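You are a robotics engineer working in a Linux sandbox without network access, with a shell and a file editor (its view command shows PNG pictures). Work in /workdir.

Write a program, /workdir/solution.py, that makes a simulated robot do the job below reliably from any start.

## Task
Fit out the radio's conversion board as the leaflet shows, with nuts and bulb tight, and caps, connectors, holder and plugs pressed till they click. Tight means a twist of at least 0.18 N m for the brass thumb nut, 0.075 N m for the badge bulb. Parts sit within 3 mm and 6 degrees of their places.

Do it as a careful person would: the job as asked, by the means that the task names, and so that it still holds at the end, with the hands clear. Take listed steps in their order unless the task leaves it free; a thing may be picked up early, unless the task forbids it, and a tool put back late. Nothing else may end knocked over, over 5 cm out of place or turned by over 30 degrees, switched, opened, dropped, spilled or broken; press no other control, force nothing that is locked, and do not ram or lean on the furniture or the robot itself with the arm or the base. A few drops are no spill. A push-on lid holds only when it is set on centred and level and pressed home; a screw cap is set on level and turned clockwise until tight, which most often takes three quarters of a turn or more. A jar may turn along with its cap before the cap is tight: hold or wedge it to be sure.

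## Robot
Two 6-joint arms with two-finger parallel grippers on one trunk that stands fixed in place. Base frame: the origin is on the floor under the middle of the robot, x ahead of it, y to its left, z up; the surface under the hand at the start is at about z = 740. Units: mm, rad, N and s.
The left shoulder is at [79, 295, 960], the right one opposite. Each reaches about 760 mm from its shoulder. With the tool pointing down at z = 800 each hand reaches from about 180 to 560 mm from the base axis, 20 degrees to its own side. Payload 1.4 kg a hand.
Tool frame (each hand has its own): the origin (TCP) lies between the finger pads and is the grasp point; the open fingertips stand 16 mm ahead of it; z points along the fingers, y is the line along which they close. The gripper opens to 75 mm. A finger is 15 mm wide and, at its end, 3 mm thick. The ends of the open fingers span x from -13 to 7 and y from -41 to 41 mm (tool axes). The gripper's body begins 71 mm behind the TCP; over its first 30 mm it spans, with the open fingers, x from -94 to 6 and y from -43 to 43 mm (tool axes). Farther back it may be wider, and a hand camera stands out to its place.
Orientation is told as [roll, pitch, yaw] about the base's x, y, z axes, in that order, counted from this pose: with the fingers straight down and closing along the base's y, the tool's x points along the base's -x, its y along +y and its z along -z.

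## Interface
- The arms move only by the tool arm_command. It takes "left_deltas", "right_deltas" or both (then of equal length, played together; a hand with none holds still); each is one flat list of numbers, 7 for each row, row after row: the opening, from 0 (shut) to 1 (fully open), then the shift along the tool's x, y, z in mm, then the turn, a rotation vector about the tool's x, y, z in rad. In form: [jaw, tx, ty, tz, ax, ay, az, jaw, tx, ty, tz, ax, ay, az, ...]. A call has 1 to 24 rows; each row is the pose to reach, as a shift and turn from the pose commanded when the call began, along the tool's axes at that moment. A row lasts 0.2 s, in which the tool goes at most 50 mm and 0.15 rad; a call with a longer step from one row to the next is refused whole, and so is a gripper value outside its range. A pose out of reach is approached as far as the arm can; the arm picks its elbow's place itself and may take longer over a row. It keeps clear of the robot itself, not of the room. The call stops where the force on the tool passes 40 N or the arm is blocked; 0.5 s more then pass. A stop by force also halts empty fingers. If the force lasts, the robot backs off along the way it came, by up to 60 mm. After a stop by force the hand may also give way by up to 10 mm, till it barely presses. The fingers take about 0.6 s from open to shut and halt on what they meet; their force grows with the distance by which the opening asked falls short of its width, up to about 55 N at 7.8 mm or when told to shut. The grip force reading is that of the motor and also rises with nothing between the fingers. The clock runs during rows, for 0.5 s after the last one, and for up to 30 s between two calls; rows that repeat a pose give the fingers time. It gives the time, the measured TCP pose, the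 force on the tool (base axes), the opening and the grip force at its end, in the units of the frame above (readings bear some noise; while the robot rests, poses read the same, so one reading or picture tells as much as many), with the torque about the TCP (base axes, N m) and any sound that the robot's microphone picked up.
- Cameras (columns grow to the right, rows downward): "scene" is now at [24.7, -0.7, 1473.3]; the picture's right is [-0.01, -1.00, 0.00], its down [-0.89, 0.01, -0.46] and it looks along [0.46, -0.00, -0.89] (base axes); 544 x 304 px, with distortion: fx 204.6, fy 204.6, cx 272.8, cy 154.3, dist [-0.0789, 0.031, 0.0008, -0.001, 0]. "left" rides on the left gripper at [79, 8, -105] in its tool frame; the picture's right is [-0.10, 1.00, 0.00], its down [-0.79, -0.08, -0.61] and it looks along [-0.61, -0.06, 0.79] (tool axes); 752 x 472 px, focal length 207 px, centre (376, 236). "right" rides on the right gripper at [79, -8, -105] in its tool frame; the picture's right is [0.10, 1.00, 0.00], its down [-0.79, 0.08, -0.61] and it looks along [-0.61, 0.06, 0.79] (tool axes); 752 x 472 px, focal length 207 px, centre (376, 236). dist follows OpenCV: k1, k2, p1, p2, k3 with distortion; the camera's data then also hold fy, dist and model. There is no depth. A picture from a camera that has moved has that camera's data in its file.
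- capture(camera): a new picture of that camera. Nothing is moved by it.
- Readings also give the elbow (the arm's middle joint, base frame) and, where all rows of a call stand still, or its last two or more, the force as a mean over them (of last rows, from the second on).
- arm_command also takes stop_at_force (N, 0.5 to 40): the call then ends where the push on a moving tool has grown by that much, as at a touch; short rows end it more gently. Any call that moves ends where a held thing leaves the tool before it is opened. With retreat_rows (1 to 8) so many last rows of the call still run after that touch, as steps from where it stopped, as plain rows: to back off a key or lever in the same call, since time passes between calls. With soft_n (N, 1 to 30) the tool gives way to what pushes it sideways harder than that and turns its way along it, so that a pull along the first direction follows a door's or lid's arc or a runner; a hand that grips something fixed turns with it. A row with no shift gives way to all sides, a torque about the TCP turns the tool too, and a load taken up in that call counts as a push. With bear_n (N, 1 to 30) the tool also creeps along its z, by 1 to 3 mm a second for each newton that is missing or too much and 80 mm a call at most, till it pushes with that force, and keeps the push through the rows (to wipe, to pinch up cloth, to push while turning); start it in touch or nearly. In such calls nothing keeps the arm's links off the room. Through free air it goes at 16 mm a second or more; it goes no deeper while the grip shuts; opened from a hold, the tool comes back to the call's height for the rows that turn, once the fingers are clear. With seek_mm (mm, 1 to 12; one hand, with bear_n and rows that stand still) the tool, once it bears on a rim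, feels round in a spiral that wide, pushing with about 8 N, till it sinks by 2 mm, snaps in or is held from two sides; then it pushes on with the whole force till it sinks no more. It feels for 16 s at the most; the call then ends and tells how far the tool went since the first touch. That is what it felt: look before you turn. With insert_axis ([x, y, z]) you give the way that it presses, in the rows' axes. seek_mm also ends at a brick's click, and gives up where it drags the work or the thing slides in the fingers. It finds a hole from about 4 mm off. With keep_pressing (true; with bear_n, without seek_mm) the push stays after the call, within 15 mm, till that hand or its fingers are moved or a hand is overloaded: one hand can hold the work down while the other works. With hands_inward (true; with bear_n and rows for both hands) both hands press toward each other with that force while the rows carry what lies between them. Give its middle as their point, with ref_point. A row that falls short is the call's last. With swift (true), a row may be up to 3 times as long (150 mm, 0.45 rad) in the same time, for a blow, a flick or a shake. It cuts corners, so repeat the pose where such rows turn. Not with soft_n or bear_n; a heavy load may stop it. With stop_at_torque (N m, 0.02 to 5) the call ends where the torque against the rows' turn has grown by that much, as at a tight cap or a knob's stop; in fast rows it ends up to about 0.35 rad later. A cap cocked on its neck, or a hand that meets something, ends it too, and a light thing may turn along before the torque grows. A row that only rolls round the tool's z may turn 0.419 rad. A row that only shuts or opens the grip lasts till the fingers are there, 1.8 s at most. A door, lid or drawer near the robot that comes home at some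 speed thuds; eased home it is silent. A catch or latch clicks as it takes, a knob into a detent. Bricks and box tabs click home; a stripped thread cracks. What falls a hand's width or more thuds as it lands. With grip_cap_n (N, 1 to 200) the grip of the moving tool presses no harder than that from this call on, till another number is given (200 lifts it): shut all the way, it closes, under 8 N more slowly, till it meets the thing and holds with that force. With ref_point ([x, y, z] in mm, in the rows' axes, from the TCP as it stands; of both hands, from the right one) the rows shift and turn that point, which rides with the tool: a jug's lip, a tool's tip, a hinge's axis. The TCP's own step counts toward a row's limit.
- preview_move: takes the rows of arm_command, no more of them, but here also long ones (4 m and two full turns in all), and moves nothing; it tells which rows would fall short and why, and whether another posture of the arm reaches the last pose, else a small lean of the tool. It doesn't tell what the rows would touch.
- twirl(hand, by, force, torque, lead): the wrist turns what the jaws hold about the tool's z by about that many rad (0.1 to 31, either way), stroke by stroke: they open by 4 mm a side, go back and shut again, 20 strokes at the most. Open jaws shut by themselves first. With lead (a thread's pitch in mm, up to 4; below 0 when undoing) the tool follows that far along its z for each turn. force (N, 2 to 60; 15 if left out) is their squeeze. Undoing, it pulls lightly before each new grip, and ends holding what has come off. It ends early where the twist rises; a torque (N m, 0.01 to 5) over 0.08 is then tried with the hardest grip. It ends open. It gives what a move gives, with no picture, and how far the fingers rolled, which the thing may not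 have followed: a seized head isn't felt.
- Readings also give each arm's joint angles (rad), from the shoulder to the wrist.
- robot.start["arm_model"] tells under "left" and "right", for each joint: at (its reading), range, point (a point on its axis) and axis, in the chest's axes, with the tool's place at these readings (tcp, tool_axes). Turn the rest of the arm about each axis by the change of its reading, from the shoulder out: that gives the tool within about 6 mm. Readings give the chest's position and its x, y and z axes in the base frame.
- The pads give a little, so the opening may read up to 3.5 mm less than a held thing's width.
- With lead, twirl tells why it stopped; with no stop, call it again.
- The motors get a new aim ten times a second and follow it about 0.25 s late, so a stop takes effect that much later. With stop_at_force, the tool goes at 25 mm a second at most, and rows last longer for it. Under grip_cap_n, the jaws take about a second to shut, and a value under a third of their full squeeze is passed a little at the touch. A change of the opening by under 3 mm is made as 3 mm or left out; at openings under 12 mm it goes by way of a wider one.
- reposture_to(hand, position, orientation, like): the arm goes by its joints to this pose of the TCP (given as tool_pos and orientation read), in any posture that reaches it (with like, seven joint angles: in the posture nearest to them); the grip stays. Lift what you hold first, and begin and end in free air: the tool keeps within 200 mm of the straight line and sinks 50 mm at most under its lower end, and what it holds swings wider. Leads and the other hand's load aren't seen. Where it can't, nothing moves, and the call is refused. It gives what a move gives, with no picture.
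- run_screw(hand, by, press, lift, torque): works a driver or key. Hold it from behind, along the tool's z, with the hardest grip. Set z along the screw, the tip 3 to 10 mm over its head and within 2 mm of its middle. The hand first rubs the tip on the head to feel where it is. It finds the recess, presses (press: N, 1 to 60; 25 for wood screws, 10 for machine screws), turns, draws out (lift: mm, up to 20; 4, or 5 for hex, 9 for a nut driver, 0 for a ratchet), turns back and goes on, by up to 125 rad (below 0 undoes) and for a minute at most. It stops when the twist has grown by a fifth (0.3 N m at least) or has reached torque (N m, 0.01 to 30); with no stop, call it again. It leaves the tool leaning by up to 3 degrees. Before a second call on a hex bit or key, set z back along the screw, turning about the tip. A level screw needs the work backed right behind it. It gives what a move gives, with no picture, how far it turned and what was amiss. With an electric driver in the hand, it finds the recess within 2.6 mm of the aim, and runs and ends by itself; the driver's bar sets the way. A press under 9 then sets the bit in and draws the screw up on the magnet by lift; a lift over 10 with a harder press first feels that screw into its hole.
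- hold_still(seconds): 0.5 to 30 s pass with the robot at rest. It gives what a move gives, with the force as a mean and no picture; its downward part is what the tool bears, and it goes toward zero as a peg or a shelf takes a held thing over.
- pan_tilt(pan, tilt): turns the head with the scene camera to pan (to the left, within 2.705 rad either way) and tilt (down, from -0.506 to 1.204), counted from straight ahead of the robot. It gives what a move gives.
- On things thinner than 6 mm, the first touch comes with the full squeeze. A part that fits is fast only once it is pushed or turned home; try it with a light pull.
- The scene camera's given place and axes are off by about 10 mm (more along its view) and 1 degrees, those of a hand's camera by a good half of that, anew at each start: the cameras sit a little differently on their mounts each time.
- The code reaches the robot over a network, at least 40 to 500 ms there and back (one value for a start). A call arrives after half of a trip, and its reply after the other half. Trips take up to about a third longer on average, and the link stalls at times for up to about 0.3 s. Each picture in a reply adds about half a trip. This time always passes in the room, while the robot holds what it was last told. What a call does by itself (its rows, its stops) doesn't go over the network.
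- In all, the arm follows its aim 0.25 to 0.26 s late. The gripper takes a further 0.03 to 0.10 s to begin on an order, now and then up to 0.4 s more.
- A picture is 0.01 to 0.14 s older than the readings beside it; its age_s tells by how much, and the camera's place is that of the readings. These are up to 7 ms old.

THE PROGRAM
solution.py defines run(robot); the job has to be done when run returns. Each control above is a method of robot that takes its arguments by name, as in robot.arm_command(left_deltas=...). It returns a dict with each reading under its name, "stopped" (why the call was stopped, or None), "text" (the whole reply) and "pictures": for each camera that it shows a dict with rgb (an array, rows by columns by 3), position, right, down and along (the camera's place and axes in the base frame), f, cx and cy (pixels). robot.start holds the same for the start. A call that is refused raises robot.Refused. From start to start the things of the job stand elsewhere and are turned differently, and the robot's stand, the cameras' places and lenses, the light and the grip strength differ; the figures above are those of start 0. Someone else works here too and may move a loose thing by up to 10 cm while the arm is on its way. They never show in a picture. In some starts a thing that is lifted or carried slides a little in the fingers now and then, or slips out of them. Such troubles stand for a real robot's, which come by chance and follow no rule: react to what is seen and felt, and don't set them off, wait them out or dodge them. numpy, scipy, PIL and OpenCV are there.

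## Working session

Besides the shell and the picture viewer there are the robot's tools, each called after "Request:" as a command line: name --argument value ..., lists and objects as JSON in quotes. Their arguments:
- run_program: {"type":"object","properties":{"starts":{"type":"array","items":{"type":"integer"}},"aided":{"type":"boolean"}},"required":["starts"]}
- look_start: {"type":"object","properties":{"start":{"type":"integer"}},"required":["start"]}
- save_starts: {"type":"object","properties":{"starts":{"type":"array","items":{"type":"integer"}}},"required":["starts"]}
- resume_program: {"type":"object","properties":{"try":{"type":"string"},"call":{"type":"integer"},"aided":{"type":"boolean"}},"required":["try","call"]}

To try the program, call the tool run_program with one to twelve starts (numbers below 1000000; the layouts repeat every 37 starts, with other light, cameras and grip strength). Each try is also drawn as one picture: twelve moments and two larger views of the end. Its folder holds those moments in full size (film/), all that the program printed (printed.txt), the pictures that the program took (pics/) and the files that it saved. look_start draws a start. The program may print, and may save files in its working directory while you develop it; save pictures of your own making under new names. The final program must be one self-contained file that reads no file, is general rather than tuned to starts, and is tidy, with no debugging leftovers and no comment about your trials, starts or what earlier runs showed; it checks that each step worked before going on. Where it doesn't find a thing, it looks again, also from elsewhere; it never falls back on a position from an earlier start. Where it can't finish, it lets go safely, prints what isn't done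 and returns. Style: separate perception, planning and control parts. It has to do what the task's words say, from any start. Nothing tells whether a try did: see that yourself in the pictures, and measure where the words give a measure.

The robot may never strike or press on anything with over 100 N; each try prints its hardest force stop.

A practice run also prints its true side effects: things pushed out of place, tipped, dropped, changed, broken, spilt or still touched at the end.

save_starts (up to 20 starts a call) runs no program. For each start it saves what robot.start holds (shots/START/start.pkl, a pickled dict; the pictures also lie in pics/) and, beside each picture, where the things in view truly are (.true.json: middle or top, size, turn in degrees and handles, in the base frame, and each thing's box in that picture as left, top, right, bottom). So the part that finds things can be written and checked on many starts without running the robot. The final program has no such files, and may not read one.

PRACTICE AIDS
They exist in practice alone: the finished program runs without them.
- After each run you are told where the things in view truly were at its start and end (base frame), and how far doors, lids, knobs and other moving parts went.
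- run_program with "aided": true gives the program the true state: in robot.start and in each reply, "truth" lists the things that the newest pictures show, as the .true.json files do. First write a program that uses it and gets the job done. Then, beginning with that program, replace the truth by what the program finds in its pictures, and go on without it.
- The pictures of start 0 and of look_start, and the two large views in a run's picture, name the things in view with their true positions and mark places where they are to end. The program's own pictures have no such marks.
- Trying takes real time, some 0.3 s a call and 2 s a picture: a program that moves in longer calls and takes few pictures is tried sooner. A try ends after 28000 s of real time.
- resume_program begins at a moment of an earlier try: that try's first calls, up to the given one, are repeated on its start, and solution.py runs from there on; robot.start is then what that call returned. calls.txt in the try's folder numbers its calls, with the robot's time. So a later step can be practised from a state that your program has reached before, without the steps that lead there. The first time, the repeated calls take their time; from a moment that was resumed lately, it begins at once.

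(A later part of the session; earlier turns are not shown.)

```bash
cd /workdir; ls; cat build.sh; cat dev/go.sh; cat solution.py | head -60; wc -l src/*.py
```

```text
build.sh
dev
pics
rect.py
runs
shots
solution.py
src
src_030
src_032
src_033
src_034a
src_035
src_036
src_038
src_039
src_040
src_041
src_048
start0
topdown.py
v
#!/bin/bash
cd /workdir && cat src/?_*.py > dev/prog.py
#!/bin/bash
# go.sh 'steps' [first]
cd /workdir && ./build.sh && printf "import sys; sys.path.insert(0,'/workdir/dev')\nfrom harness import *\ndef run(robot): do(Job(Rob(robot)), $1, ${2:-True})\n" > solution.py; cat solution.py | tail -1
import sys; sys.path.insert(0,'/workdir/dev')
from harness import *
def run(robot): do(Job(Rob(robot)), [11,12], True)
   135 src/a_geometry.py
   355 src/b_models.py
   211 src/c_belief.py
   384 src/d_vision.py
   376 src/e_scene.py
   594 src/f_planning.py
   139 src/g_control.py
   417 src/h_skills.py
   309 src/i_job.py
  2920 total
```

```bash
cd /workdir; cat src/i_job.py
```

```text
# ======================================================================================
# The job
# ======================================================================================

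@dataclass(eq=False)
class Place:
    """Where the leaflet wants a part: on the board, or on the part in another place."""
    kind: Kind
    on: object
    at: tuple
    part: Thing = None
    turns: float = 0.0      # how far the part has been screwed in
    fast: bool = False      # clicked home or screwed tight

    @property
    def host(self):
        return self.on.part if isinstance(self.on, Place) else self.on

    @property
    def pose(self):
        return self.host.pose @ pose(p=self.at)

    @property
    def height(self):
        """How far over its seat the part should stand by now."""
        thread = self.kind.thread
        return max(self.kind.stop - self.turns * thread.pitch, 0) if thread else 0.0

    def vacate(self):
        """Takes the part to be loose again, and gives it."""
        part, self.part, self.turns = self.part, None, 0.0
        part.hand_to(None)
        return part

    @property
    def done(self):
        return self.part is not None and (self.fast or not (self.kind.clicks or self.kind.thread))


def leaflet_steps(board):
    amp, holder = Place(AMP, board, (*AMP_AT, BOARD_TOP + 14)), Place(HOLDER, board, (*SEAT_AT, 16))
    posts = [AMP_AT + xy for xy in AMP_HOLES]
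    return [*[Place(SPACER, board, (*xy, BOARD_TOP)) for xy in posts], amp,
            *[Place(CAP, board, (*xy, BOARD_TOP + 14 + PCB)) for xy in posts],
            *[Place(TERMINAL, amp, (*xy, PCB)) for xy in SOCKETS_AT],
            Place(SUPPLY, board, (*TRAY_AT, BOARD_TOP)), Place(BAR, board, (*TRAY_AT, BOARD_TOP + 32)),
            *[Place(NUT, board, (*xy, BOARD_TOP + 44)) for xy in STUDS_AT],
            Place(PLUG, amp, (*JACK_AT, 4)),
            *[Place(LEVER, board, (*xy, BOARD_TOP)) for xy in CLIPS_AT],
            holder, Place(BULB, holder, (0, 0, 27))]


class Job:
    """Works through the leaflet."""
    TRIES = 8

    def __init__(self, robot):
        self.fitter = Fitter(robot)
        self.scene, self.planner = self.fitter.scene, self.fitter.planner
        self.places = leaflet_steps(self.scene.board)

    def attempt(self, action, *args):
        """Does a step; after trouble, gets the hands clear and tries it another way."""
        self.planner.setbacks, self.planner.booked = [], {}
        for n in range(self.TRIES):
            try:
                return action(*args)
            except Trouble as trouble:
                self.fitter.recover(trouble)
                if n == self.TRIES - 1:
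                    raise

    def choose(self, kind):
        """A loose part of the kind; it is looked for if none is known."""
        scene, board = self.scene, self.scene.board.middle
        self.fitter.review(scene.surplus())
        if not scene.loose(kind):
            lost = [t.middle for t in scene.parts if t.kind is kind and not t.known]
            self.fitter.search(kind, scene.cord_root[0] if kind is PLUG else [*lost, board][0])
        return min(scene.loose(kind), key=lambda t: norm(t.middle - board) / 1000 + 2 * self.planner.blur(()))

    def plan(self, find_leg, thing, *goal):
        """A leg for the thing; if there seems to be none, its surroundings get a closer look."""
        self.fitter.regain_board()
        try:
            return find_leg(thing, *goal)
        except Trouble:
            self.scene.survey(self.fitter.observe(thing.middle, 100 + thing.kind.radius))
            raise

    def complete(self):
        """Looks for the parts that have not been seen yet."""
        self.fitter.review(self.scene.surplus())
        for kind in LOOSE_KINDS:
            if kind in self.scene.missing() and kind is not STAND:
                with suppress(Trouble):
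                    self.fitter.search(kind, self.scene.board.middle)

    def bring_near(self, thing):
        for _ in range(3):
            if is_far(thing):
                self.fitter.inspect(thing)
            way = is_far(thing) and self.planner.drag(thing)
            if way:
                self.fitter.drag(thing, *way)
            if not thing.known:
                raise Trouble(f"the {thing.kind.name} has rolled away")

    def carry(self, thing, leg):
        self.fitter.lay(self.fitter.pick(thing, leg), leg.end)

    def move(self, thing):
        """Lays a part in the open; the plug is lifted so that its cord clears the studs."""
        self.bring_near(thing)
        hand = self.fitter.pick(thing, self.plan(self.planner.haul, thing))
        if thing.kind is PLUG and norm(thing.middle - self.scene.cord_root[0]) < CORD_LENGTH - 60:
            hand.rise(100)
        self.fitter.lay(hand)

    def gather(self, kind):
        """Moves into the open those parts of a kind to which the board's fittings would bar the way."""
        for thing in self.scene.loose(kind):
            if thing.loose and self.planner.hemmed_in(thing, [FITTINGS] + [CORD_ARCH] * (kind not in (CAP, TERMINAL))):
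                self.move(thing)

    def clear_lane(self, kind):
        """Moves the parts of a kind from where the supply's cord will come to lie."""
        for thing in self.scene.loose(kind):
            if thing.loose and self.scene.off_lane(apply(thing.pose, kind.corners)).min() < 0:
                self.move(thing)

    def clear_cord(self, place):
        """Where the cord has come to lie along the supply, lifts the plug over the studs on to
        the mat. If that fails twice, or the plug would catch on the cord's root, the supply is
        taken out and set in anew."""
        if place.part and len(self.planner.setbacks) in (2, 5):
            self.move(place.vacate())
        if not place.part:
            self.fit(place)
        for _ in range(3):
            tangled, plug = self.fitter.cord_by(place.part), self.choose(PLUG)
            root, outward = self.scene.cord_root
            if norm((plug.middle - root - 10 * outward)[:2]) < 32:
                self.move(place.vacate())
                break
            if not tangled and (plug.middle - root) @ outward > 15:
                return
            self.move(plug)
        raise Trouble("the cord stays in the way")

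    def untangle(self, thing):
        """Gets the cord away from a part that is to be taken, by moving the plug or else the part."""
        for _ in range(2):
            if not self.fitter.cord_by(thing):
                return
            plug = None if len(self.planner.setbacks) % 2 else self.choose(PLUG)
            self.move(plug if plug and self.planner.has_room_for(plug) else thing)
        if thing.kind is not SUPPLY and self.fitter.cord_by(thing):
            raise Trouble(f"the cord lies on the {thing.kind.name}")

    def draw_out_cord(self):
        """Pulls the cord straight by its plug, so that it neither lies under the supply nor winds round it."""
        plug = self.choose(PLUG)
        self.fitter.inspect(plug)
        hand = self.fitter.pick(plug, self.plan(self.planner.haul, plug))
        hand.rise(50)
        self.fitter.travel(hand, self.planner.taut(hand.arm, plug, hand.balls))
        self.fitter.lay(hand)
        self.scene.survey(self.fitter.observe(apply(self.scene.last_seen(SUPPLY), SUPPLY.middle), 200))

    def right(self, supply):
        """Brings the supply from its side into the open, and tips it over till its label is on top."""
        if len(self.planner.setbacks) < 5:
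            self.carry(supply, self.plan(self.planner.by_its_edge, supply, False))
            self.draw_out_cord()
        for _ in range(4):
            supply = self.choose(SUPPLY)
            self.fitter.find_label(supply)
            if supply.pose[2, 2] > 0.7:
                return
            self.carry(supply, self.plan(self.planner.by_its_edge, supply, True))
        raise Trouble("the power supply does not come to lie flat")

    def fetch(self, place):
        """Gives a hand that holds a part as the place needs it."""
        thing = self.choose(place.kind)
        for n in range(6):
            if n > 1:
                self.scene.survey(self.fitter.observe((thing.middle + place.pose[:3, 3]) / 2, 200))
            if not thing.loose:
                thing = self.choose(place.kind)
            self.bring_near(thing)
            if thing.kind.rests[0] is not UPRIGHT or thing.pose[2, 2] < 0.7:
                self.fitter.inspect(thing)
            if thing.kind is SUPPLY and thing.pose[2, 2] < 0.7:
                self.right(thing)
            if thing.kind.cord_free and len(self.planner.setbacks) < 6:
                self.untangle(thing)
            leg = self.plan(self.planner.next_leg, thing, place.pose)
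            if n and leg.end is None:
                leg, in_the_way = self.plan(self.planner.leg_with_room, thing, place.pose)
                for part in in_the_way:
                    self.move(part)
            hand = self.fitter.pick(thing, leg)
            if leg.lean is not None:
                return hand
            self.fitter.lay(hand, leg.end)
        raise Trouble(f"the {place.kind.name} cannot be turned the right way")

    def confirm(self, place):
        """Checks that the part stands in its place, by one clear sight or two fair ones."""
        thing, kind, scene, sights, last = place.part, place.kind, self.scene, 0, None
        tolerance = (5.5, 5.5, 3.2 + kind.stop - place.height) if kind.thread else (2.8, 2.8, 3 if kind.clicks else 2.6)
        for view in self.fitter.views_of(thing):
            scene.track_board(view)
            seat = shifted(aligned(kind, place.pose, thing.pose), place.height * UP)
            thing.put(seat, [1, 1, 2, DEG, DEG, DEG], place.host)
            clear = scene.track(view, thing, share=0.66)
            seen, last = clear or scene.track(view, thing, share=0.4), thing.pose if clear else last
            off = apply(thing.pose, kind.corners) - apply(seat, kind.corners)
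            if seen and (np.r_[abs(off.mean(0)[:2]), abs(off[:, 2]).max()] < tolerance).all():
                sights += 2 if clear else 1
            if sights > 1 or place.fast:
                return
        place.vacate().forget()
        if last is not None:
            thing.put(last, np.repeat([2, 3 * DEG], 3))
        raise Trouble(f"the {kind.name} is not in its place")

    def reclaim(self, place):
        """Sees whether a part that has been lost stands in its place."""
        kind = place.kind
        view, thing = self.fitter.observe(apply(place.pose, kind.middle), 110 + 2.5 * kind.radius), self.scene.spare(kind)
        self.scene.track_board(view)
        last = thing.pose
        thing.put(shifted(place.pose, kind.stop / 2 * UP), [1, 1, 1 + kind.stop / 2, DEG, DEG, DEG], place.host)
        if self.scene.shows_at(view, thing):
            place.part = thing
        else:
            thing.put(last, at_rest(kind, last, 20, 20 * DEG))
            thing.forget()

    def fit(self, place):
        if place.part is None and self.planner.setbacks and place.kind in self.scene.missing():
            self.reclaim(place)
        if place.part is None:
            place.fast = self.fitter.set_in(self.fetch(place), place)
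        self.confirm(place)
        if place.kind.clicks and not place.fast:
            place.fast = any(self.fitter.press_home(place, force) for force in (28, 36))
        if place.kind.clicks and not place.fast:
            self.confirm(place)
            place.fast = place.part.pose[2, 3] < place.pose[2, 3] + 0.9
            if not place.fast:
                place.vacate()
                raise Trouble(f"the {place.kind.name} does not click")
        if place.kind is PLUG:
            self.planner.reserved = [CORD_ARCH]
        if not place.kind.thread:
            place.part.constrain(aligned(place.kind, place.pose, place.part.pose),
                                 [0.7, 0.7, 0.1, 0.1 * DEG, 0.1 * DEG, DEG], against=place.host)

    def run_down(self, place):
        """Screws a nut down to just over the bar, which would tip if it were clamped at one end."""
        if self.planner.setbacks:
            self.fit(place)
        self.fitter.screw(place, (place.height - 1.3) / place.kind.thread.pitch)

    def tighten(self, place):
        if self.planner.setbacks:
            self.fit(place)
        place.fast = self.fitter.screw(place, place.height / place.kind.thread.pitch + 3)
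        if not place.fast:
            raise Trouble(f"the {place.kind.name} does not get tight")

    def steps(self):
        nuts = [place for place in self.places if place.kind is NUT]
        yield from ((step,) for step in (self.fitter.find_board, self.fitter.explore, self.complete))
        yield from ((self.gather, kind) for kind in (BAR, LEVER, BULB, HOLDER, NUT, TERMINAL, CAP))
        for place in self.places:
            if place.kind is SUPPLY:
                yield from ((self.clear_lane, kind) for kind in AFTER_SUPPLY)
            yield self.fit, place
            if place.kind is SUPPLY:
                yield from ((self.clear_cord, place), (self.fit, place))
            if place is nuts[0]:
                yield self.run_down, place
            elif place.kind.thread:
                yield self.tighten, place
            if place is nuts[1]:
                yield from ((self.tighten, nut) for nut in nuts)

    def run(self):
        for action, *args in self.steps():
            try:
                self.attempt(action, *args)
            except Trouble as trouble:
                if action not in (self.gather, self.clear_lane, self.clear_cord):
                    print(f"Stopped: {trouble}.")
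                    break
        for hand in self.fitter.hands.values():
            with suppress(Trouble):
                self.fitter.park(hand)
        left = [place.kind.name for place in self.places if not place.done]
        print(f"Not done: {', '.join(left)}." if left else "The board is fitted out.")


def run(robot):
    Job(robot).run()
```

```bash
cd /workdir; cat dev/harness.py; cat dev/su.sh; cat dev/lg.sh; ls runs | tail -20
```

```text
"""dev wrapper: logging, checkpoints"""
import sys,os,time,pickle,inspect
sys.path.insert(0,'/workdir/dev')
import prog,pk
from prog import *
np.set_printoptions(precision=2,suppress=True,linewidth=200)
LOG=open('log.txt','w',buffering=1)
def log(*a): print(*a,file=LOG)
class Rob:
    IS_ROBOT=1
    def __init__(s,robot,n=0): s.r=robot; s.n=n; s.start=robot.start; s.Refused=robot.Refused; s.last=robot.start; s.recs=[]
    def __getattr__(s,name):
        def f(**kw):
            who=[fr.function for fr in inspect.stack(0)[1:11] if fr.function not in('_send','w','run','f','follow','trace','attempt','_listen','act')]
            try: r=getattr(s.r,name)(**kw)
            except s.Refused as e: s.n+=1; log(s.n,name,'REFUSED',e); raise
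            s.n+=1; s.last=r; h='left' if 'left_deltas' in kw or kw.get('hand')=='left' else 'right'
            if name in('arm_command','twirl'):
                extra=[l for l in r['text'].split('\n') if not l.startswith(('left_','right_','chest','head','clock','left joints','right joints'))]
                log(s.n,f"{r['clock']:.0f}s",h[0],'<'.join(who[:3]),len(kw.get(h+'_deltas',[]))//7,np.array(r[h+'_tool_pos']),'F',np.array(r.get(h+'_mean force',r[h+'_force'])),'M',np.array(r[h+'_moment']),'gap',r[h+'_finger_gap'],r[h+'_grip_force'],*extra)
            else: log(s.n,name,kw,'<'.join(who[1:4]))
            if 'truth' in r: s.truth=r['truth']
            return r
        return f
def wrap(cls,name,after):
    g=getattr(cls,name)
    def w(*a,**k):
        r=g(*a,**k); after(r,*a,**k); return r
    setattr(cls,name,w)
D=np.array([1,1,1,1/DEG,1/DEG,1/DEG])
_ms=Scene.measure
def measure(sc,v,t,*a,**k):
    f,ad=_ms(sc,v,t,*a,**k); fs=[fr.function for fr in inspect.stack(0)[1:4]]
    if not f or 'survey' in fs[:2] or '_settle' in fs or fs[1]=='track_around': return f,ad
    log('      fit',t.kind.name,f.count,f'{f.share:.2f} {f.surprise:.0f}',(f.move*D).round(1))
    def adopt():
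        if fs[0]=='track_held' and a and a[0][2]: log('      SLID'); STAT.append('~')
        return ad()
    return f,adopt
Scene.measure=measure
def _look(v,h):
    v.n=h.robot.n; h.robot.view=v
    os.makedirs('st',exist_ok=True)
    pickle.dump(dict(cam=v.camera,arm=h.arm.name,tool=h.arm.pose,gap=h.arm.gap,things=[(t.kind.name,t.pose,isinstance(t.parent,Arm)) for t in h.scene.things],f=v.f,c=v.centre),open(f'st/{v.n}.pkl','wb'))
    cv2.imwrite(f'st/{v.n}.jpg',(np.exp(v.log)-20).clip(0,255).astype('u1')[...,::-1],[cv2.IMWRITE_JPEG_QUALITY,97,cv2.IMWRITE_JPEG_SAMPLING_FACTOR,cv2.IMWRITE_JPEG_SAMPLING_FACTOR_444])
wrap(Hand,'look',_look)
def desc(T): return f'yaw {np.arctan2(-T[0,1],T[1,1])/DEG:.0f} tilt {tilt_of(T)/DEG:.0f}'
def _leg(l,j,f,t,*a,**k):
    if isinstance(l,tuple): l,ps=l; STAT.append(f'ROOM{len(ps)}'); log('  ROOM',[(p.kind.name,p.middle.round()) for p in ps])
    if l.width is None: STAT.append('H'); return log('  LEG',t.kind.name,t.middle.round(),l.arm.name,desc(l.start@l.grasp),'askew',l.gap,'lean %.2f'%(l.start@l.grasp)[2,1],'axis',l.grasp[:3,1].round(2))
    log('  LEG',t.kind.name,t.middle.round(),l.arm.name,desc(l.start@l.grasp),'->',desc(l.end@l.grasp),'final lean %.2f'%l.lean[2,1] if l.lean is not None else l.end[:3,3].round(),'width',l.width)
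wrap(Job,'plan',_leg)
wrap(Planner,'lead_in',lambda r,*a: r and (log('   LEAD IN'),STAT.append('^')))
def ck(job,rob): pk.save(job,f'ck{rob.n}.pkl'); log('CHECKPOINT',rob.n)
def resume(robot,path):
    rob=Rob(robot,int(path.split('ck')[-1].split('.')[0])); return pk.load('/workdir/runs/'+path,rob),rob


CUR=[None]
def where(place,th): return untwist(inv(aligned(th.kind,place.pose,th.pose))@th.pose)*D
def _wh(r,h,*a,**k):
    p=CUR[0]
    if p is not None and h.held is not None and h.held.kind is p.kind and norm(h.held.pose[:3,3]-p.pose[:3,3])<45: log('      at',where(p,h.held).round(1))
wrap(Hand,'_send',_wh)
wrap(Fitter,'_sight',lambda r,f,h,p: log('      seen',where(p,h.held).round(1),'slid',(untwist(h.held.local@h.leg.grasp,h.held.local[:3,3])*D)[[0,2,4]].round(1),'sd',np.sqrt(np.linalg.eigvalsh(h.held.doubt(p.host,h.held.pose[:3,3])[:2,:2])).round(1),tru(f.robot,f.scene,h.held)))
KEY={'spacer':'spacer','amplifier':'amplifier','cap':'cap','terminal block':'terminal','power supply':'supply','clamp bar':'bar','thumb nut':'nut','plug':'plug','lever connector':'lever','lamp holder':'holder','bulb':'bulb'}
def tru(rob,sc,th):
    T=getattr(rob,'__dict__').get('truth')
    if not T: return ''
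    T=T if isinstance(T,list) else T.get('things',[])
    for b in T:
        if b['name']=='conversion board': rob.tb=b
    b=rob.__dict__.get('tb'); c=[t for t in T if KEY[th.kind.name] in t['name']]
    if not b or not c: return 'truth -'
    B=pose(rot('z',b['yaw']*DEG),(*b['centre'][:2],740)); mine=inv(sc.board.pose)@th.pose; W=B@mine; m=apply(W,th.kind.middle)
    t=min(c,key=lambda t:norm(t['centre']-m)); dy=(t['yaw']-np.arctan2(W[1,0],W[0,0])/DEG+90)%180-90
    return f"TRUE-err {((t['centre']-m)@B[:3,:3]).round(1)} tilt {t['tilt']} ({np.arccos(min(W[2,2],1))/DEG:.0f})"+(f' dyaw {dy:.0f}' if th.kind.turns else '')
wrap(RimSearch,'missed',lambda r,s,at: (log('   MISSED',at,'next',s.aim),STAT.append('m')))
wrap(Job,'confirm',lambda r,j,p: log('   RESTS',where(p,p.part),tru(j.fitter.robot,j.scene,p.part)))
wrap(Planner,'stroke',lambda r,*a: log('  STROKE',r[0].name,len(r[1]),desc(a[2]@r[1][0])))
wrap(Fitter,'screw',lambda r,f,p,n: (log('   SCREWED',r,round(p.turns,2)),STAT.append(f'{p.turns:.2f}')))
wrap(Fitter,'press_home',lambda r,f,p,*a: (log('   POKED',r),STAT.append(f'poke{r:d}')))
wrap(Fitter,'lay',lambda *a: STAT.append('l'))
wrap(Fitter,'drag',lambda r,f,t,*a: (STAT.append('D'),log('   DRAGGED',t.known,t.middle.round())))
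wrap(Fitter,'cord_by',lambda r,f,t: (r and STAT.append('CORD'),log('   CORD',r)))
wrap(Planner,'drag',lambda r,p,t: r and log('  LEG drag',t.middle.round(),r[0].name,(apply(r[1],(0,0,15))-t.middle).round(),'tilt',(np.arccos(-r[1][2,2])/DEG).round(),'room',r[0].reach(r[1])[1]))
wrap(Fitter,'search',lambda *a: STAT.append('s'))
_rv=Fitter.review
def review(f,things):
    def g():
        for t in things:
            if not t.inspected: STAT.append('r'); log('   REVIEW',t.kind.name,t.middle.round())
            yield t
    return _rv(f,g())
Fitter.review=review
STAT=[]; SUM=open('sum.txt','w',buffering=1)
_att=Job.attempt
def attempt(job,action,*args):
    rob=job.fitter.robot; p=args[0] if args and isinstance(args[0],Place) else None; CUR[0]=p; name=action.__name__+(f' {job.places.index(p)} {p.kind.name}' if p else ' '+args[0].name if args else ''); n0=rob.n; STAT.clear()
    log('STEP',name)
    def act(*a):
        try: return action(*a)
        except Trouble as t: log('   TROUBLE',t); STAT.append(f'[{rob.n}: {str(t)[:70]}]'); raise
    try: return _att(job,act,*args)
    finally:
        if rob.n>n0: print(name,n0,*STAT,file=SUM); ck(job,rob)
Job.attempt=attempt
def start(): return int(os.getcwd().split('start')[-1])
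def do(job,which,first=True):
    try:
        if first: job.attempt(job.fitter.find_board); job.attempt(job.fitter.explore); print('missing',[k.name for k in job.scene.missing()],file=SUM)
        if first=='g':
            job.attempt(job.complete)
            for action,*p in job.steps():
                if action==job.gather:
                    with suppress(Trouble): job.attempt(action,*p)
        dep={4:[0,1,2,3],5:[4],6:[4],7:[4],8:[4],9:[4],10:[4],12:[11],13:[12],14:[12],15:[4,11],19:[18]}; bad=set()
        for action,*p in job.steps():
            if not p or action==job.gather: continue
            if action==job.clear_lane:
                if 11 in which and not job.places[11].part:
                    with suppress(Trouble): job.attempt(action,*p)
                continue
            p=p[0]; i=job.places.index(p)
            if action==job.clear_cord:
                if 11 in which and 11 not in bad and not job.places[12].part:
                    with suppress(Trouble): job.attempt(action,p)
                continue
            if i in bad or bad&set(dep.get(i,[])): bad.add(i); continue
            if i in which and not (p.done and not p.kind.thread):
                try: job.attempt(action,p)
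                except Trouble as t: print('FAILED',i,t); print('FAILED',i,file=SUM); bad.add(i)
    except Trouble as t: print('stopped',t)
    for h in job.fitter.hands.values(): job.fitter.park(h)
    print('cpu',round(time.process_time()),'calls',job.fitter.robot.n,'left',[i for i,p in enumerate(job.places) if not p.done and i in which],file=SUM)

_path=Planner.path
def path(pl,arm,target,balls):
    try: return _path(pl,arm,target,balls)
    except Trouble:
        n=len([f for f in os.listdir('.') if f.startswith('nopath')]); pk.save((pl,arm,target,balls),f'nopath{n}.pkl'); log('   NOPATH',n,desc(target),target[:3,3]); raise
Planner.path=path
_ls=Scene.label_shows
def label_shows(view,t):
    st=cv2.morphologyEx(view.log[...,1],cv2.MORPH_TOPHAT,np.ones((9,9),'u1')); f=silhouette(view,[([LABEL],t.pose)],0); r=_ls(view,t)
    log('   LABEL',r,t.pose[:3,2],f.sum(),[(st[f]>th).mean().round(3) for th in (.2,.25,.35)]); STAT.append(f'LAB{r:d}'); return r
Scene.label_shows=staticmethod(label_shows)
#!/bin/bash
# su.sh RUN : summaries without the uneventful lines
for d in $(ls -d /workdir/runs/$1_* | sort -t t -k3 -n); do echo "== ${d##*_}: $(grep -v -E '^(find_board|explore|missing \[\]|(gather [a-z ]+|fit [0-9]+ [a-z ]+) [0-9]+( (l|H|~|m|poke1)){0,3}$|(tighten|run_down) [0-9]+ [a-z ]+ [0-9]+ [0-9.]+$)' $d/sum.txt | sed -E 's/^fit //; s/move stopped: stopped in row [0-9]+ \([a-z]+ hand\)//g; s/the (power supply|terminal block|lever connector|cap|spacer|amplifier|plug|bulb|lamp holder|thumb nut|clamp bar) //g' | cut -c1-${2:-230} | tr '\n' ';')"; done
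#!/bin/bash
# lg.sh RUN from to : compact log between two call numbers
awk -v a=$2 -v b=$3 '/^[0-9]+ /{n=$1} n>=a&&n<=b' $(ls -d /workdir/runs/$1* | awk "{print length,\$0}" | sort -n | head -1 | cut -d" " -f2)/log.txt | grep -v "^[0-9]* capture" | sed -E 's/array\(//; s/ +/ /g; s/<fit\b//; s/<set_in//; s/, +/ /g; s/ M \[[^]]*\]/ /;s/\[ /[/g' | cut -c1-${4:-150}
044_start0
045_start212
046_start212
047_start212
048_start223
048_start225
048_start235
048_start237
048_start249
048_start251
048_start253
048_start32
048_start33
048_start34
048_start35
048_start36
049_start33
050_start107
050_start33
050_start70
```

```bash
cd /workdir; cat src/f_planning.py | sed -n 1,330p
```

```text
# ======================================================================================
# Planning
# ======================================================================================

class Trouble(Exception):
    """A step did not go as planned; it may be tried again."""
    tool = None     # the tool pose that is to blame, if the hand did not get there


YAWS, TILTS = np.arange(24) * 15 * DEG, np.arange(-60, 71, 5) * DEG
PICK_PLAY, RELEASE_PLAY, STROKE_PLAY = 14.0, 7.0, 10.0  # how much wider than the part the fingers open
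STROKE_STEP = 7.5 * DEG
BEST_TILT = -8 * DEG    # the camera sees little of a place when it is tilted down toward the bench


@dataclass
class Grasps:
    """All ways to hold a kind: the tool's pose in the part's frame, width and cost."""
    tool: np.ndarray
    width: np.ndarray
    cost: np.ndarray


@cache
def distance_to(kind):
    """A function that looks up how far points in a kind's frame are from it."""
    step, low = max(kind.radius / 60, 0.8), kind.low - 15
    last = np.ceil((kind.high + 15 - low) / step).astype(int)
    grid = low + step * np.moveaxis(np.indices(last + 1), 0, -1)
    field = reduce(np.minimum, (s.distance(grid) for s in kind.solids if s.bulky))

    def distance(points):
        cells = np.moveaxis((points - low) / step, -1, 0)
        inside = np.array([c.clip(0, n) for c, n in zip(cells, last)])
        return ndimage.map_coordinates(field, inside, order=1) + step * norm(cells - inside, axis=0)

    return distance


def room_round(kind, tools, balls):
    """For each tool pose in a part's frame, how far its balls stay from the part."""
    return (distance_to(kind)(apply(tools, balls[:, :3])) - balls[:, 3]).min(-1)


@cache
def grasps_of(kind):
    found = []
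    for grip in kind.grips:
        balls = gripper_balls(grip.width + RELEASE_PLAY)
        for depth in np.arange(grip.depth, 14.1, 2)[:3]:
            for yaw in (np.array([0, 180]) + 90 * (grip.axis == "x")) * DEG:
                R = tool_axes(yaw, np.arange(-180, 180, 5) * DEG)
                tools = pose(R, grip.point - depth * R[:, :, 2])
                cost = 0.04 * (depth - grip.depth) + 0.005 * abs(grip.point[0])
                found += [(tool, grip.width, cost) for tool in tools[room_round(kind, tools, balls) > 1]]
    return Grasps(*map(np.array, zip(*found)))


def in_line(kind, M, tool, gap):
    """The pose into which the fingers have turned a part that lay at M, going by their gap."""
    for grip in kind.grips:
        axis, closing = M[:3, "xy".index(grip.axis)], tool[:3, 1]
        if not kind.turns and abs(M[2, 2]) > 0.7:
            axis = unit(closing * (1, 1, 0))
        if abs(grip.width - gap) < 4 and abs(axis[2]) < 0.5:
            turn = Rotation.align_vectors(closing * np.sign(axis @ closing), axis)[0].as_rotvec()
            return twist(np.r_[0, 0, 0, turn], apply(tool, (0, 0, 10))) @ M
    return M


def spins(kind, M):
    """The poses in which a thing is the same as at M."""
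    turns = kind.turns or (len(YAWS) if abs(M[2, 2]) > 0.7 else 1)
    return M @ pose(rot("z", np.arange(turns) * 2 * np.pi / turns))


def leans_of(kind):
    """Poses, from its place, in which a part may be let go there: level or leaning on an edge."""
    angles = np.arange(-kind.lean, kind.lean + 0.01, 5 * DEG)
    edges = np.outer(-np.sign(angles.round(3)), (0, kind.high[1] - 3, 0))
    R = rot("x", angles)
    return pose(R, edges * (1 - 0.45 * abs(angles))[:, None] - (R @ edges[..., None])[..., 0])


def aligned(kind, M, like):
    """Of the poses in which a thing is the same as at M, the one next to `like`."""
    R = M[:3, :3].T @ like[:3, :3]
    spin = np.arctan2(R[1, 0] - R[0, 1], R[0, 0] + R[1, 1])
    if kind.turns:
        spin = np.round(spin * kind.turns / (2 * np.pi)) * 2 * np.pi / kind.turns
    return M @ pose(rot("z", spin))


def tilt_of(R):
    return np.arctan2(-R[..., 2, 0], -R[..., 2, 2])


def lowest(tools, balls):
    return (tools[..., 2, :3] @ balls[:, :3].T - balls[:, 3]).min(-1) + tools[..., 2, 3]


def line(A, B, step=12.0):
    """Poses on the straight way from A to B, without A."""
    move = untwist(B @ inv(A), A[:3, 3])
    n = int(max(norm(move[:3]), 200 * norm(move[3:])) / step) + 1
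    return np.array([twist(move * (i + 1) / n, A[:3, 3]) @ A for i in range(n)])


def through(corners):
    """Poses on the straight ways from corner to corner."""
    return np.vstack([line(A, B) for A, B in zip(corners, corners[1:])])


@dataclass
class Leg:
    """One pick and place; `start` and `end` are poses of the part."""
    arm: Arm
    start: np.ndarray
    grasp: np.ndarray           # the tool's pose in the part's frame
    gap: float                  # of the open fingers
    width: float = None         # of the part between them; None if that will show only then
    end: np.ndarray = None
    lean: np.ndarray = None     # if the end is the part's place: its pose there when it is let go
    trailing: bool = False      # whether the part's cord lay stretched out behind it


class RimSearch:
    """Where an opening lies from where it was seen, given the spots at which it was missed."""
    SPOTS = np.mgrid[-6:6.1:0.5, -6:6.1:0.5].reshape(2, -1).T

    def __init__(self, capture, doubt):
        self.capture, self.aim = capture, np.zeros(2)
        self.odds = (1 + (self.SPOTS @ inv(1.5 * doubt + 0.8 * np.eye(2)) * self.SPOTS).sum(1) / 6) ** -4

    def _catches(self, at):
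        return np.exp(-(norm(self.SPOTS - at, axis=-1) / self.capture) ** 3)

    def missed(self, at):
        self.odds *= 1 - 0.85 * self._catches(at)
        self.aim = self.SPOTS[(self._catches(self.SPOTS[:, None]) @ self.odds).argmax()]


class Planner:
    """Finds grasps, regrasps, viewpoints and paths in a scene."""
    FAR = 20.0                      # clearances are not told apart beyond this
    HOISTED = (0.15, 1.35, 1.4)     # shoulder, elbow and wrist with the hand raised high

    def __init__(self, scene):
        self.scene, self.arms = scene, list(scene.arms.values())
        self.dice, self.setbacks = np.random.default_rng(0), []     # tool poses at which a step failed
        self.reserved = []      # kinds that count as standing on the board
        self.overlooked = []    # parts that count as gone
        self.booked = {}        # parts, and the poses in which room is kept for them on the mat

    def blur(self, shape):
        """Noise for costs, so that a way which has failed is not taken again and again."""
        return 0.15 * len(self.setbacks) * self.dice.random(shape)

    # ---- what the arms can do

    def clearance(self, tools, balls, but=()):
        """For each tool pose, how far the balls that it carries stay from all things."""
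        x, y, z = centres = (tools[:, :3, :3] @ balls[:, :3].T + tools[:, :3, 3:]).swapaxes(0, 1).astype("f4")
        body = np.minimum(np.maximum(x - TRUNK_FRONT, z - TRUNK_TOP),
                          np.hypot(x - shoulder(1)[0], abs(y) - shoulder(1)[1]) - SHOULDER_RADIUS)
        room = np.minimum(0.6 * (np.minimum(body, self.scene.wall - x) - balls[:, 3]).min(1), self.FAR)
        top = np.where(x > self.scene.leaflet.pose[0, 3] - 80, LEAFLET.high[2], 105)
        which, ball = np.nonzero(z - balls[:, 3] < TABLE + top + self.FAR)
        points, radii = centres[:, which, ball], balls[ball, 3].astype("f4")
        obstacles = [(t.kind, t.pose) for t in self.scene.things if t not in [*but, *self.overlooked] and not t.held]
        for kind, M in obstacles + [(kind, self.scene.board.pose) for kind in self.reserved]:
            corners, close = apply(M, kind.corners), np.arange(len(radii))
            for k in (1, 0, 2):
                beyond = abs(points[k, close] - (corners[:, k].min() + corners[:, k].max()) / 2)
                close = close[beyond - radii[close] < np.ptp(corners[:, k]) / 2 + self.FAR]
            local = apply(inv(M), points[:, close].T)
            np.minimum.at(room, which[close], distance_to(kind)(local) - radii[close])
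        return room

    def costs(self, tools, gap, lift=0.0, but=(), margin=1.5, floor=TABLE + 1.0, spare=0.03):
        """How awkward each tool pose is for either arm; infinite where it cannot be taken."""
        balls = gripper_balls(gap)
        room = np.array([np.minimum(arm.reach(tools)[1], arm.reach(shifted(tools, lift * UP))[1])
                         for arm in self.arms])
        usable = (room.max(0) > spare) & (lowest(tools, balls) > floor)
        free = np.zeros(len(tools))
        free[usable] = self.clearance(tools[usable], balls, but)
        cost = 0.6 * np.exp(-np.maximum(free - margin, 0) / 2.5)
        cost = cost + 0.4 * np.exp(-np.maximum(room, -0.1) / 0.1) + 1.5 * np.exp(-np.maximum(room, 0) / 0.035)
        for M in self.setbacks:
            cost += np.exp(-(((tools - M)[:, :3] / (0.7, 0.7, 0.7, 60)) ** 2).sum((1, 2)))
        return np.where((room > spare) & usable & (free > margin), cost, np.inf)

    def can_take(self, arm, tool, width, thing):
        """Whether the arm reaches a pose with the thing, and its fingers have room there."""
        balls = gripper_balls(width)
        return (arm.reach(tool)[1] > -0.05 and lowest(tool, balls) > TABLE - 8
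                and self.clearance(tool[None], balls, [thing])[0] > -3)

    def hemmed_in(self, thing, fittings):
        """Whether a part can hardly be taken, or will be harder to take with the fittings in place."""
        grasps, loose = grasps_of(thing.kind), [t for t in self.scene.parts if t.loose]
        tools = (spins(thing.kind, squared(thing))[:, None] @ grasps.tool).reshape(-1, 4, 4)
        tools = tools[(abs(tools[:, 2, 1]) < 0.1) & (abs(tilt_of(tools)) < 61 * DEG)]
        costs = []
        for self.reserved in (fittings, self.reserved):
            cost = self.costs(tools, grasps.width.min() + PICK_PLAY, 30, loose, 5) + 0.5 * tilt_of(tools) ** 2
            costs.append(cost.min(initial=np.inf))
        return not costs[0] < costs[1] + 0.3

    # ---- getting a part from where it lies to its place

    def _holds(self, thing, tools, extra, play, lift, tilt_cost):
        """Of tool poses by choice and grasp: for each arm and grasp the least cost and its choice."""
        grasps = grasps_of(thing.kind)
        cost = np.full((2,) + tools.shape[:2], np.inf)
        level = (abs(tools[..., 2, 1]) < 0.36) & (abs(tilt_of(tools)) < TILTS[-1])
        for width in set(grasps.width):
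            some = level & (grasps.width == width)
            cost[:, some] = np.maximum(*[self.costs(tools[some], width + p, lift, [thing]) for p in (0, play)])
        steep = np.maximum(abs(tilt_of(tools)) - 35 * DEG, 0) / (15 * DEG)
        cost += tilt_cost * (((tilt_of(tools) - BEST_TILT) / (45 * DEG)) ** 2 + 2 * steep ** 2) + extra
        return cost.min(1), cost.argmin(1)

    def _room_on_mat(self, thing):
        """For each cell of the mat, how far it is from anything but the thing."""
        scene, gone = self.scene, [thing, *self.overlooked]
        bare = reduce(np.logical_or, [scene.footprint(t.kind, t.pose, 10) for t in gone if t.loose], scene.mat.copy())
        for other in scene.things:
            if other not in gone:
                bare &= ~scene.footprint(other.kind, other.pose, 3)
            if other not in gone and other in self.booked:
                bare &= ~scene.footprint(other.kind, self.booked[other], 25)
        bare &= abs(scene.CELLS[..., 1] - scene.board.pose[1, 3]) < 440
        bare &= (scene.CELLS[..., 0] > TRUNK_FRONT + 60) | (abs(scene.CELLS[..., 1]) > 200)
        if thing.kind is PLUG:
            root, outward = scene.cord_root
            cords = scene.CELLS - root[:2]
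            bare &= (norm(cords, axis=-1) < CORD_LENGTH) & (norm(cords, axis=-1) > 40) & (cords @ outward[:2] > 0)
        elif thing.kind in AFTER_SUPPLY:
            bare &= ~scene.footprint(CORD_ARCH, scene.board.pose, 30)
        return ndimage.distance_transform_edt(np.pad(bare, 1))[1:-1, 1:-1] * scene.CELL

    def _room_at(self, room, xy):
        cells = (xy - self.scene.CELLS[0, 0]) / self.scene.CELL
        return ndimage.map_coordinates(room, np.moveaxis(cells, -1, 0), order=1)

    def _free_spots(self, thing, axes):
        """Spots on the bare mat, and by spot, axes and yaw the cost of laying the thing there."""
        scene, kind, room = self.scene, thing.kind, self._room_on_mat(thing)
        near = np.min([norm(scene.CELLS - shoulder(arm.side)[:2], axis=-1) for arm in self.arms], axis=0) < 660
        spots, left = [], room * near
        while left.max() > min((kind.high - kind.low)[:2]) / 2 + 14:
            spots.append(scene.CELLS[np.unravel_index(left.argmax(), left.shape)])
            left[norm(scene.CELLS - spots[-1], axis=-1) < 45] = 0
        spots = np.reshape(spots, (-1, 2))
        poses = kind.resting(rot("z", YAWS) @ axes[:, None], (0, 0))
        gaps = self._room_at(room, spots[:, None, None, None] + apply(poses, kind.hull)[..., :2]).min(-1)
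        return spots, np.where(gaps > 9, np.exp(-gaps / 8), np.inf) + self._cord_cost(kind, spots, poses)

    def _cord_cost(self, kind, spots, poses):
        """By spot and pose: the supply should neither come down on its plug nor trail it across
        the board, the plug should hold the cord stretched out, and other parts keep out of its lane."""
        scene = self.scene
        if kind in AFTER_SUPPLY and CORD_ARCH not in self.reserved:
            gaps = scene.off_lane(spots[:, None, None, None] + apply(poses, kind.hull)[..., :2]).min(-1)
            return 1.5 * np.exp(-np.maximum(gaps, 0) / 12)
        if kind is SUPPLY:
            trail = scene.last_seen(PLUG)[:2, 3] - spots[:, None, None] - apply(poses, CORD_ROOT)[..., :2]
            ways = np.linspace(scene.last_seen(SUPPLY)[:3, 3], spots @ np.eye(2, 3), 5)[1:]
            return (1.5 * np.maximum((unit(trail) * poses[..., :2, 0]).sum(-1) + 0.1, 0)
                    + 0.8 * scene.on_board(ways).any(0)[:, None, None])
        if kind is not PLUG:
            return 0.0
        root = scene.cord_root[0][:2]
        cords = root + np.linspace(0, 1, 15)[:, None, None] * (spots - root)
        cost = np.maximum(170 - norm(spots - root, axis=1), 0) / 200 * bool(scene.loose(NUT))
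        for part in scene.loose(BAR) + scene.loose(NUT):
            cost += np.exp(-np.maximum(norm(cords - part.middle[:2], axis=-1).min(0) - part.kind.radius, 0) / 25)
        return cost[:, None, None] + 0.8 * (1 + (unit(spots - root)[:, None, None] * poses[..., :2, 2]).sum(-1))

    def has_room_for(self, thing):
        return np.isfinite(self._free_spots(thing, thing.pose[None, :3, :3])[1]).any()

    @staticmethod
    def _layings(kind):
        """Axes in which a part may be let go on the mat, with the rest that it then takes."""
        rests = [R for R in kind.rests if R is kind.rests[0] or R is UPRIGHT]
        layings = [(R, k, 0.0) for k, R in enumerate(rests)]
        layings += [(R @ rot(grip.axis, share * kind.self_righting), k, 0.5 * share ** 2)
                    for k, R in enumerate(rests) for grip in kind.grips for share in (-1, -0.6, 0.6, 1)
                    if kind.self_righting and abs(R[2, "xy".index(grip.axis)]) < 0.5]
        return len(rests), *map(np.array, zip(*layings))

    def _stopovers(self, thing, axes):
        """Spots, and the cost of holding the part there by arm, spot, laying, yaw and grasp."""
        kind, grasps = thing.kind, grasps_of(thing.kind)
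        spots, crowding = self._free_spots(thing, axes)
        tools = kind.resting(axes, (0, 0))[:, None] @ grasps.tool
        gap = grasps.width.max() + PICK_PLAY
        usable = ((abs(tools[..., 2, 1]) < 0.01) & (abs(tilt_of(tools)) < 61 * DEG)
                  & (lowest(tools, gripper_balls(gap)) > TABLE + 1))
        height = np.median(tools[usable][:, 2, 3])
        grid = pose(tool_axes(YAWS[:, None], TILTS), np.c_[spots, np.full(len(spots), height)][:, None, None])
        table = self.costs(grid.reshape(-1, 4, 4), gap, 30, [thing], min(3 + kind.radius / 4, 10), TABLE - 6, 0.08)
        table = table.reshape((2,) + grid.shape[:3]).astype("f4") + 0.1 * TILTS.astype("f4") ** 2
        yaw = np.round(np.arctan2(-tools[..., 0, 1], tools[..., 1, 1]) / YAWS[1]).astype(int)
        tilt = abs(tilt_of(tools)[..., None] - TILTS).argmin(-1)
        cost = table[:, :, (yaw[:, None] + np.arange(len(YAWS))[:, None]) % len(YAWS), tilt[:, None]]
        return spots, cost + (np.where(usable, 0, np.inf)[:, None] + crowding[..., None]).astype("f4")

    def next_leg(self, thing, goal):
        """The first leg of the cheapest way to the goal, over regrasps on the mat if need be."""
        kind, grasps = thing.kind, grasps_of(thing.kind)
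        starts, goals, leans = spins(kind, squared(thing)), spins(kind, goal), leans_of(kind)
        goals, leans = np.repeat(goals, len(leans), 0), np.tile(leans, (len(goals), 1, 1))
        pick, start = self._holds(thing, starts[:, None] @ grasps.tool, 0, PICK_PLAY, 30, 0.1)
        put, end = self._holds(thing, (goals @ leans)[:, None] @ grasps.tool, 3 * abs(leans[:, 2, 1:2]), RELEASE_PLAY,
                               kind.entry + kind.approach, kind.tilt_cost)
        if np.isinf(put.min()):
            raise Trouble(f"the place of the {kind.name} is out of reach")
        own = 1 + grasps.cost + self.blur(pick.shape)
        onward = put
        if np.isfinite(pick.min()) and (pick + own + put).min() > put.min() + 2.2:
            rests, axes, settles, risk = self._layings(kind)
            spots, stop = self._stopovers(thing, axes)
            for _ in range(3):
                value = (stop[:, :, :rests] + (own + onward).astype("f4")[:, None, None, None]).min((0, 4))
                if not kind.turns:
                    upright = axes[:rests, 2, 2] > 0.9
```

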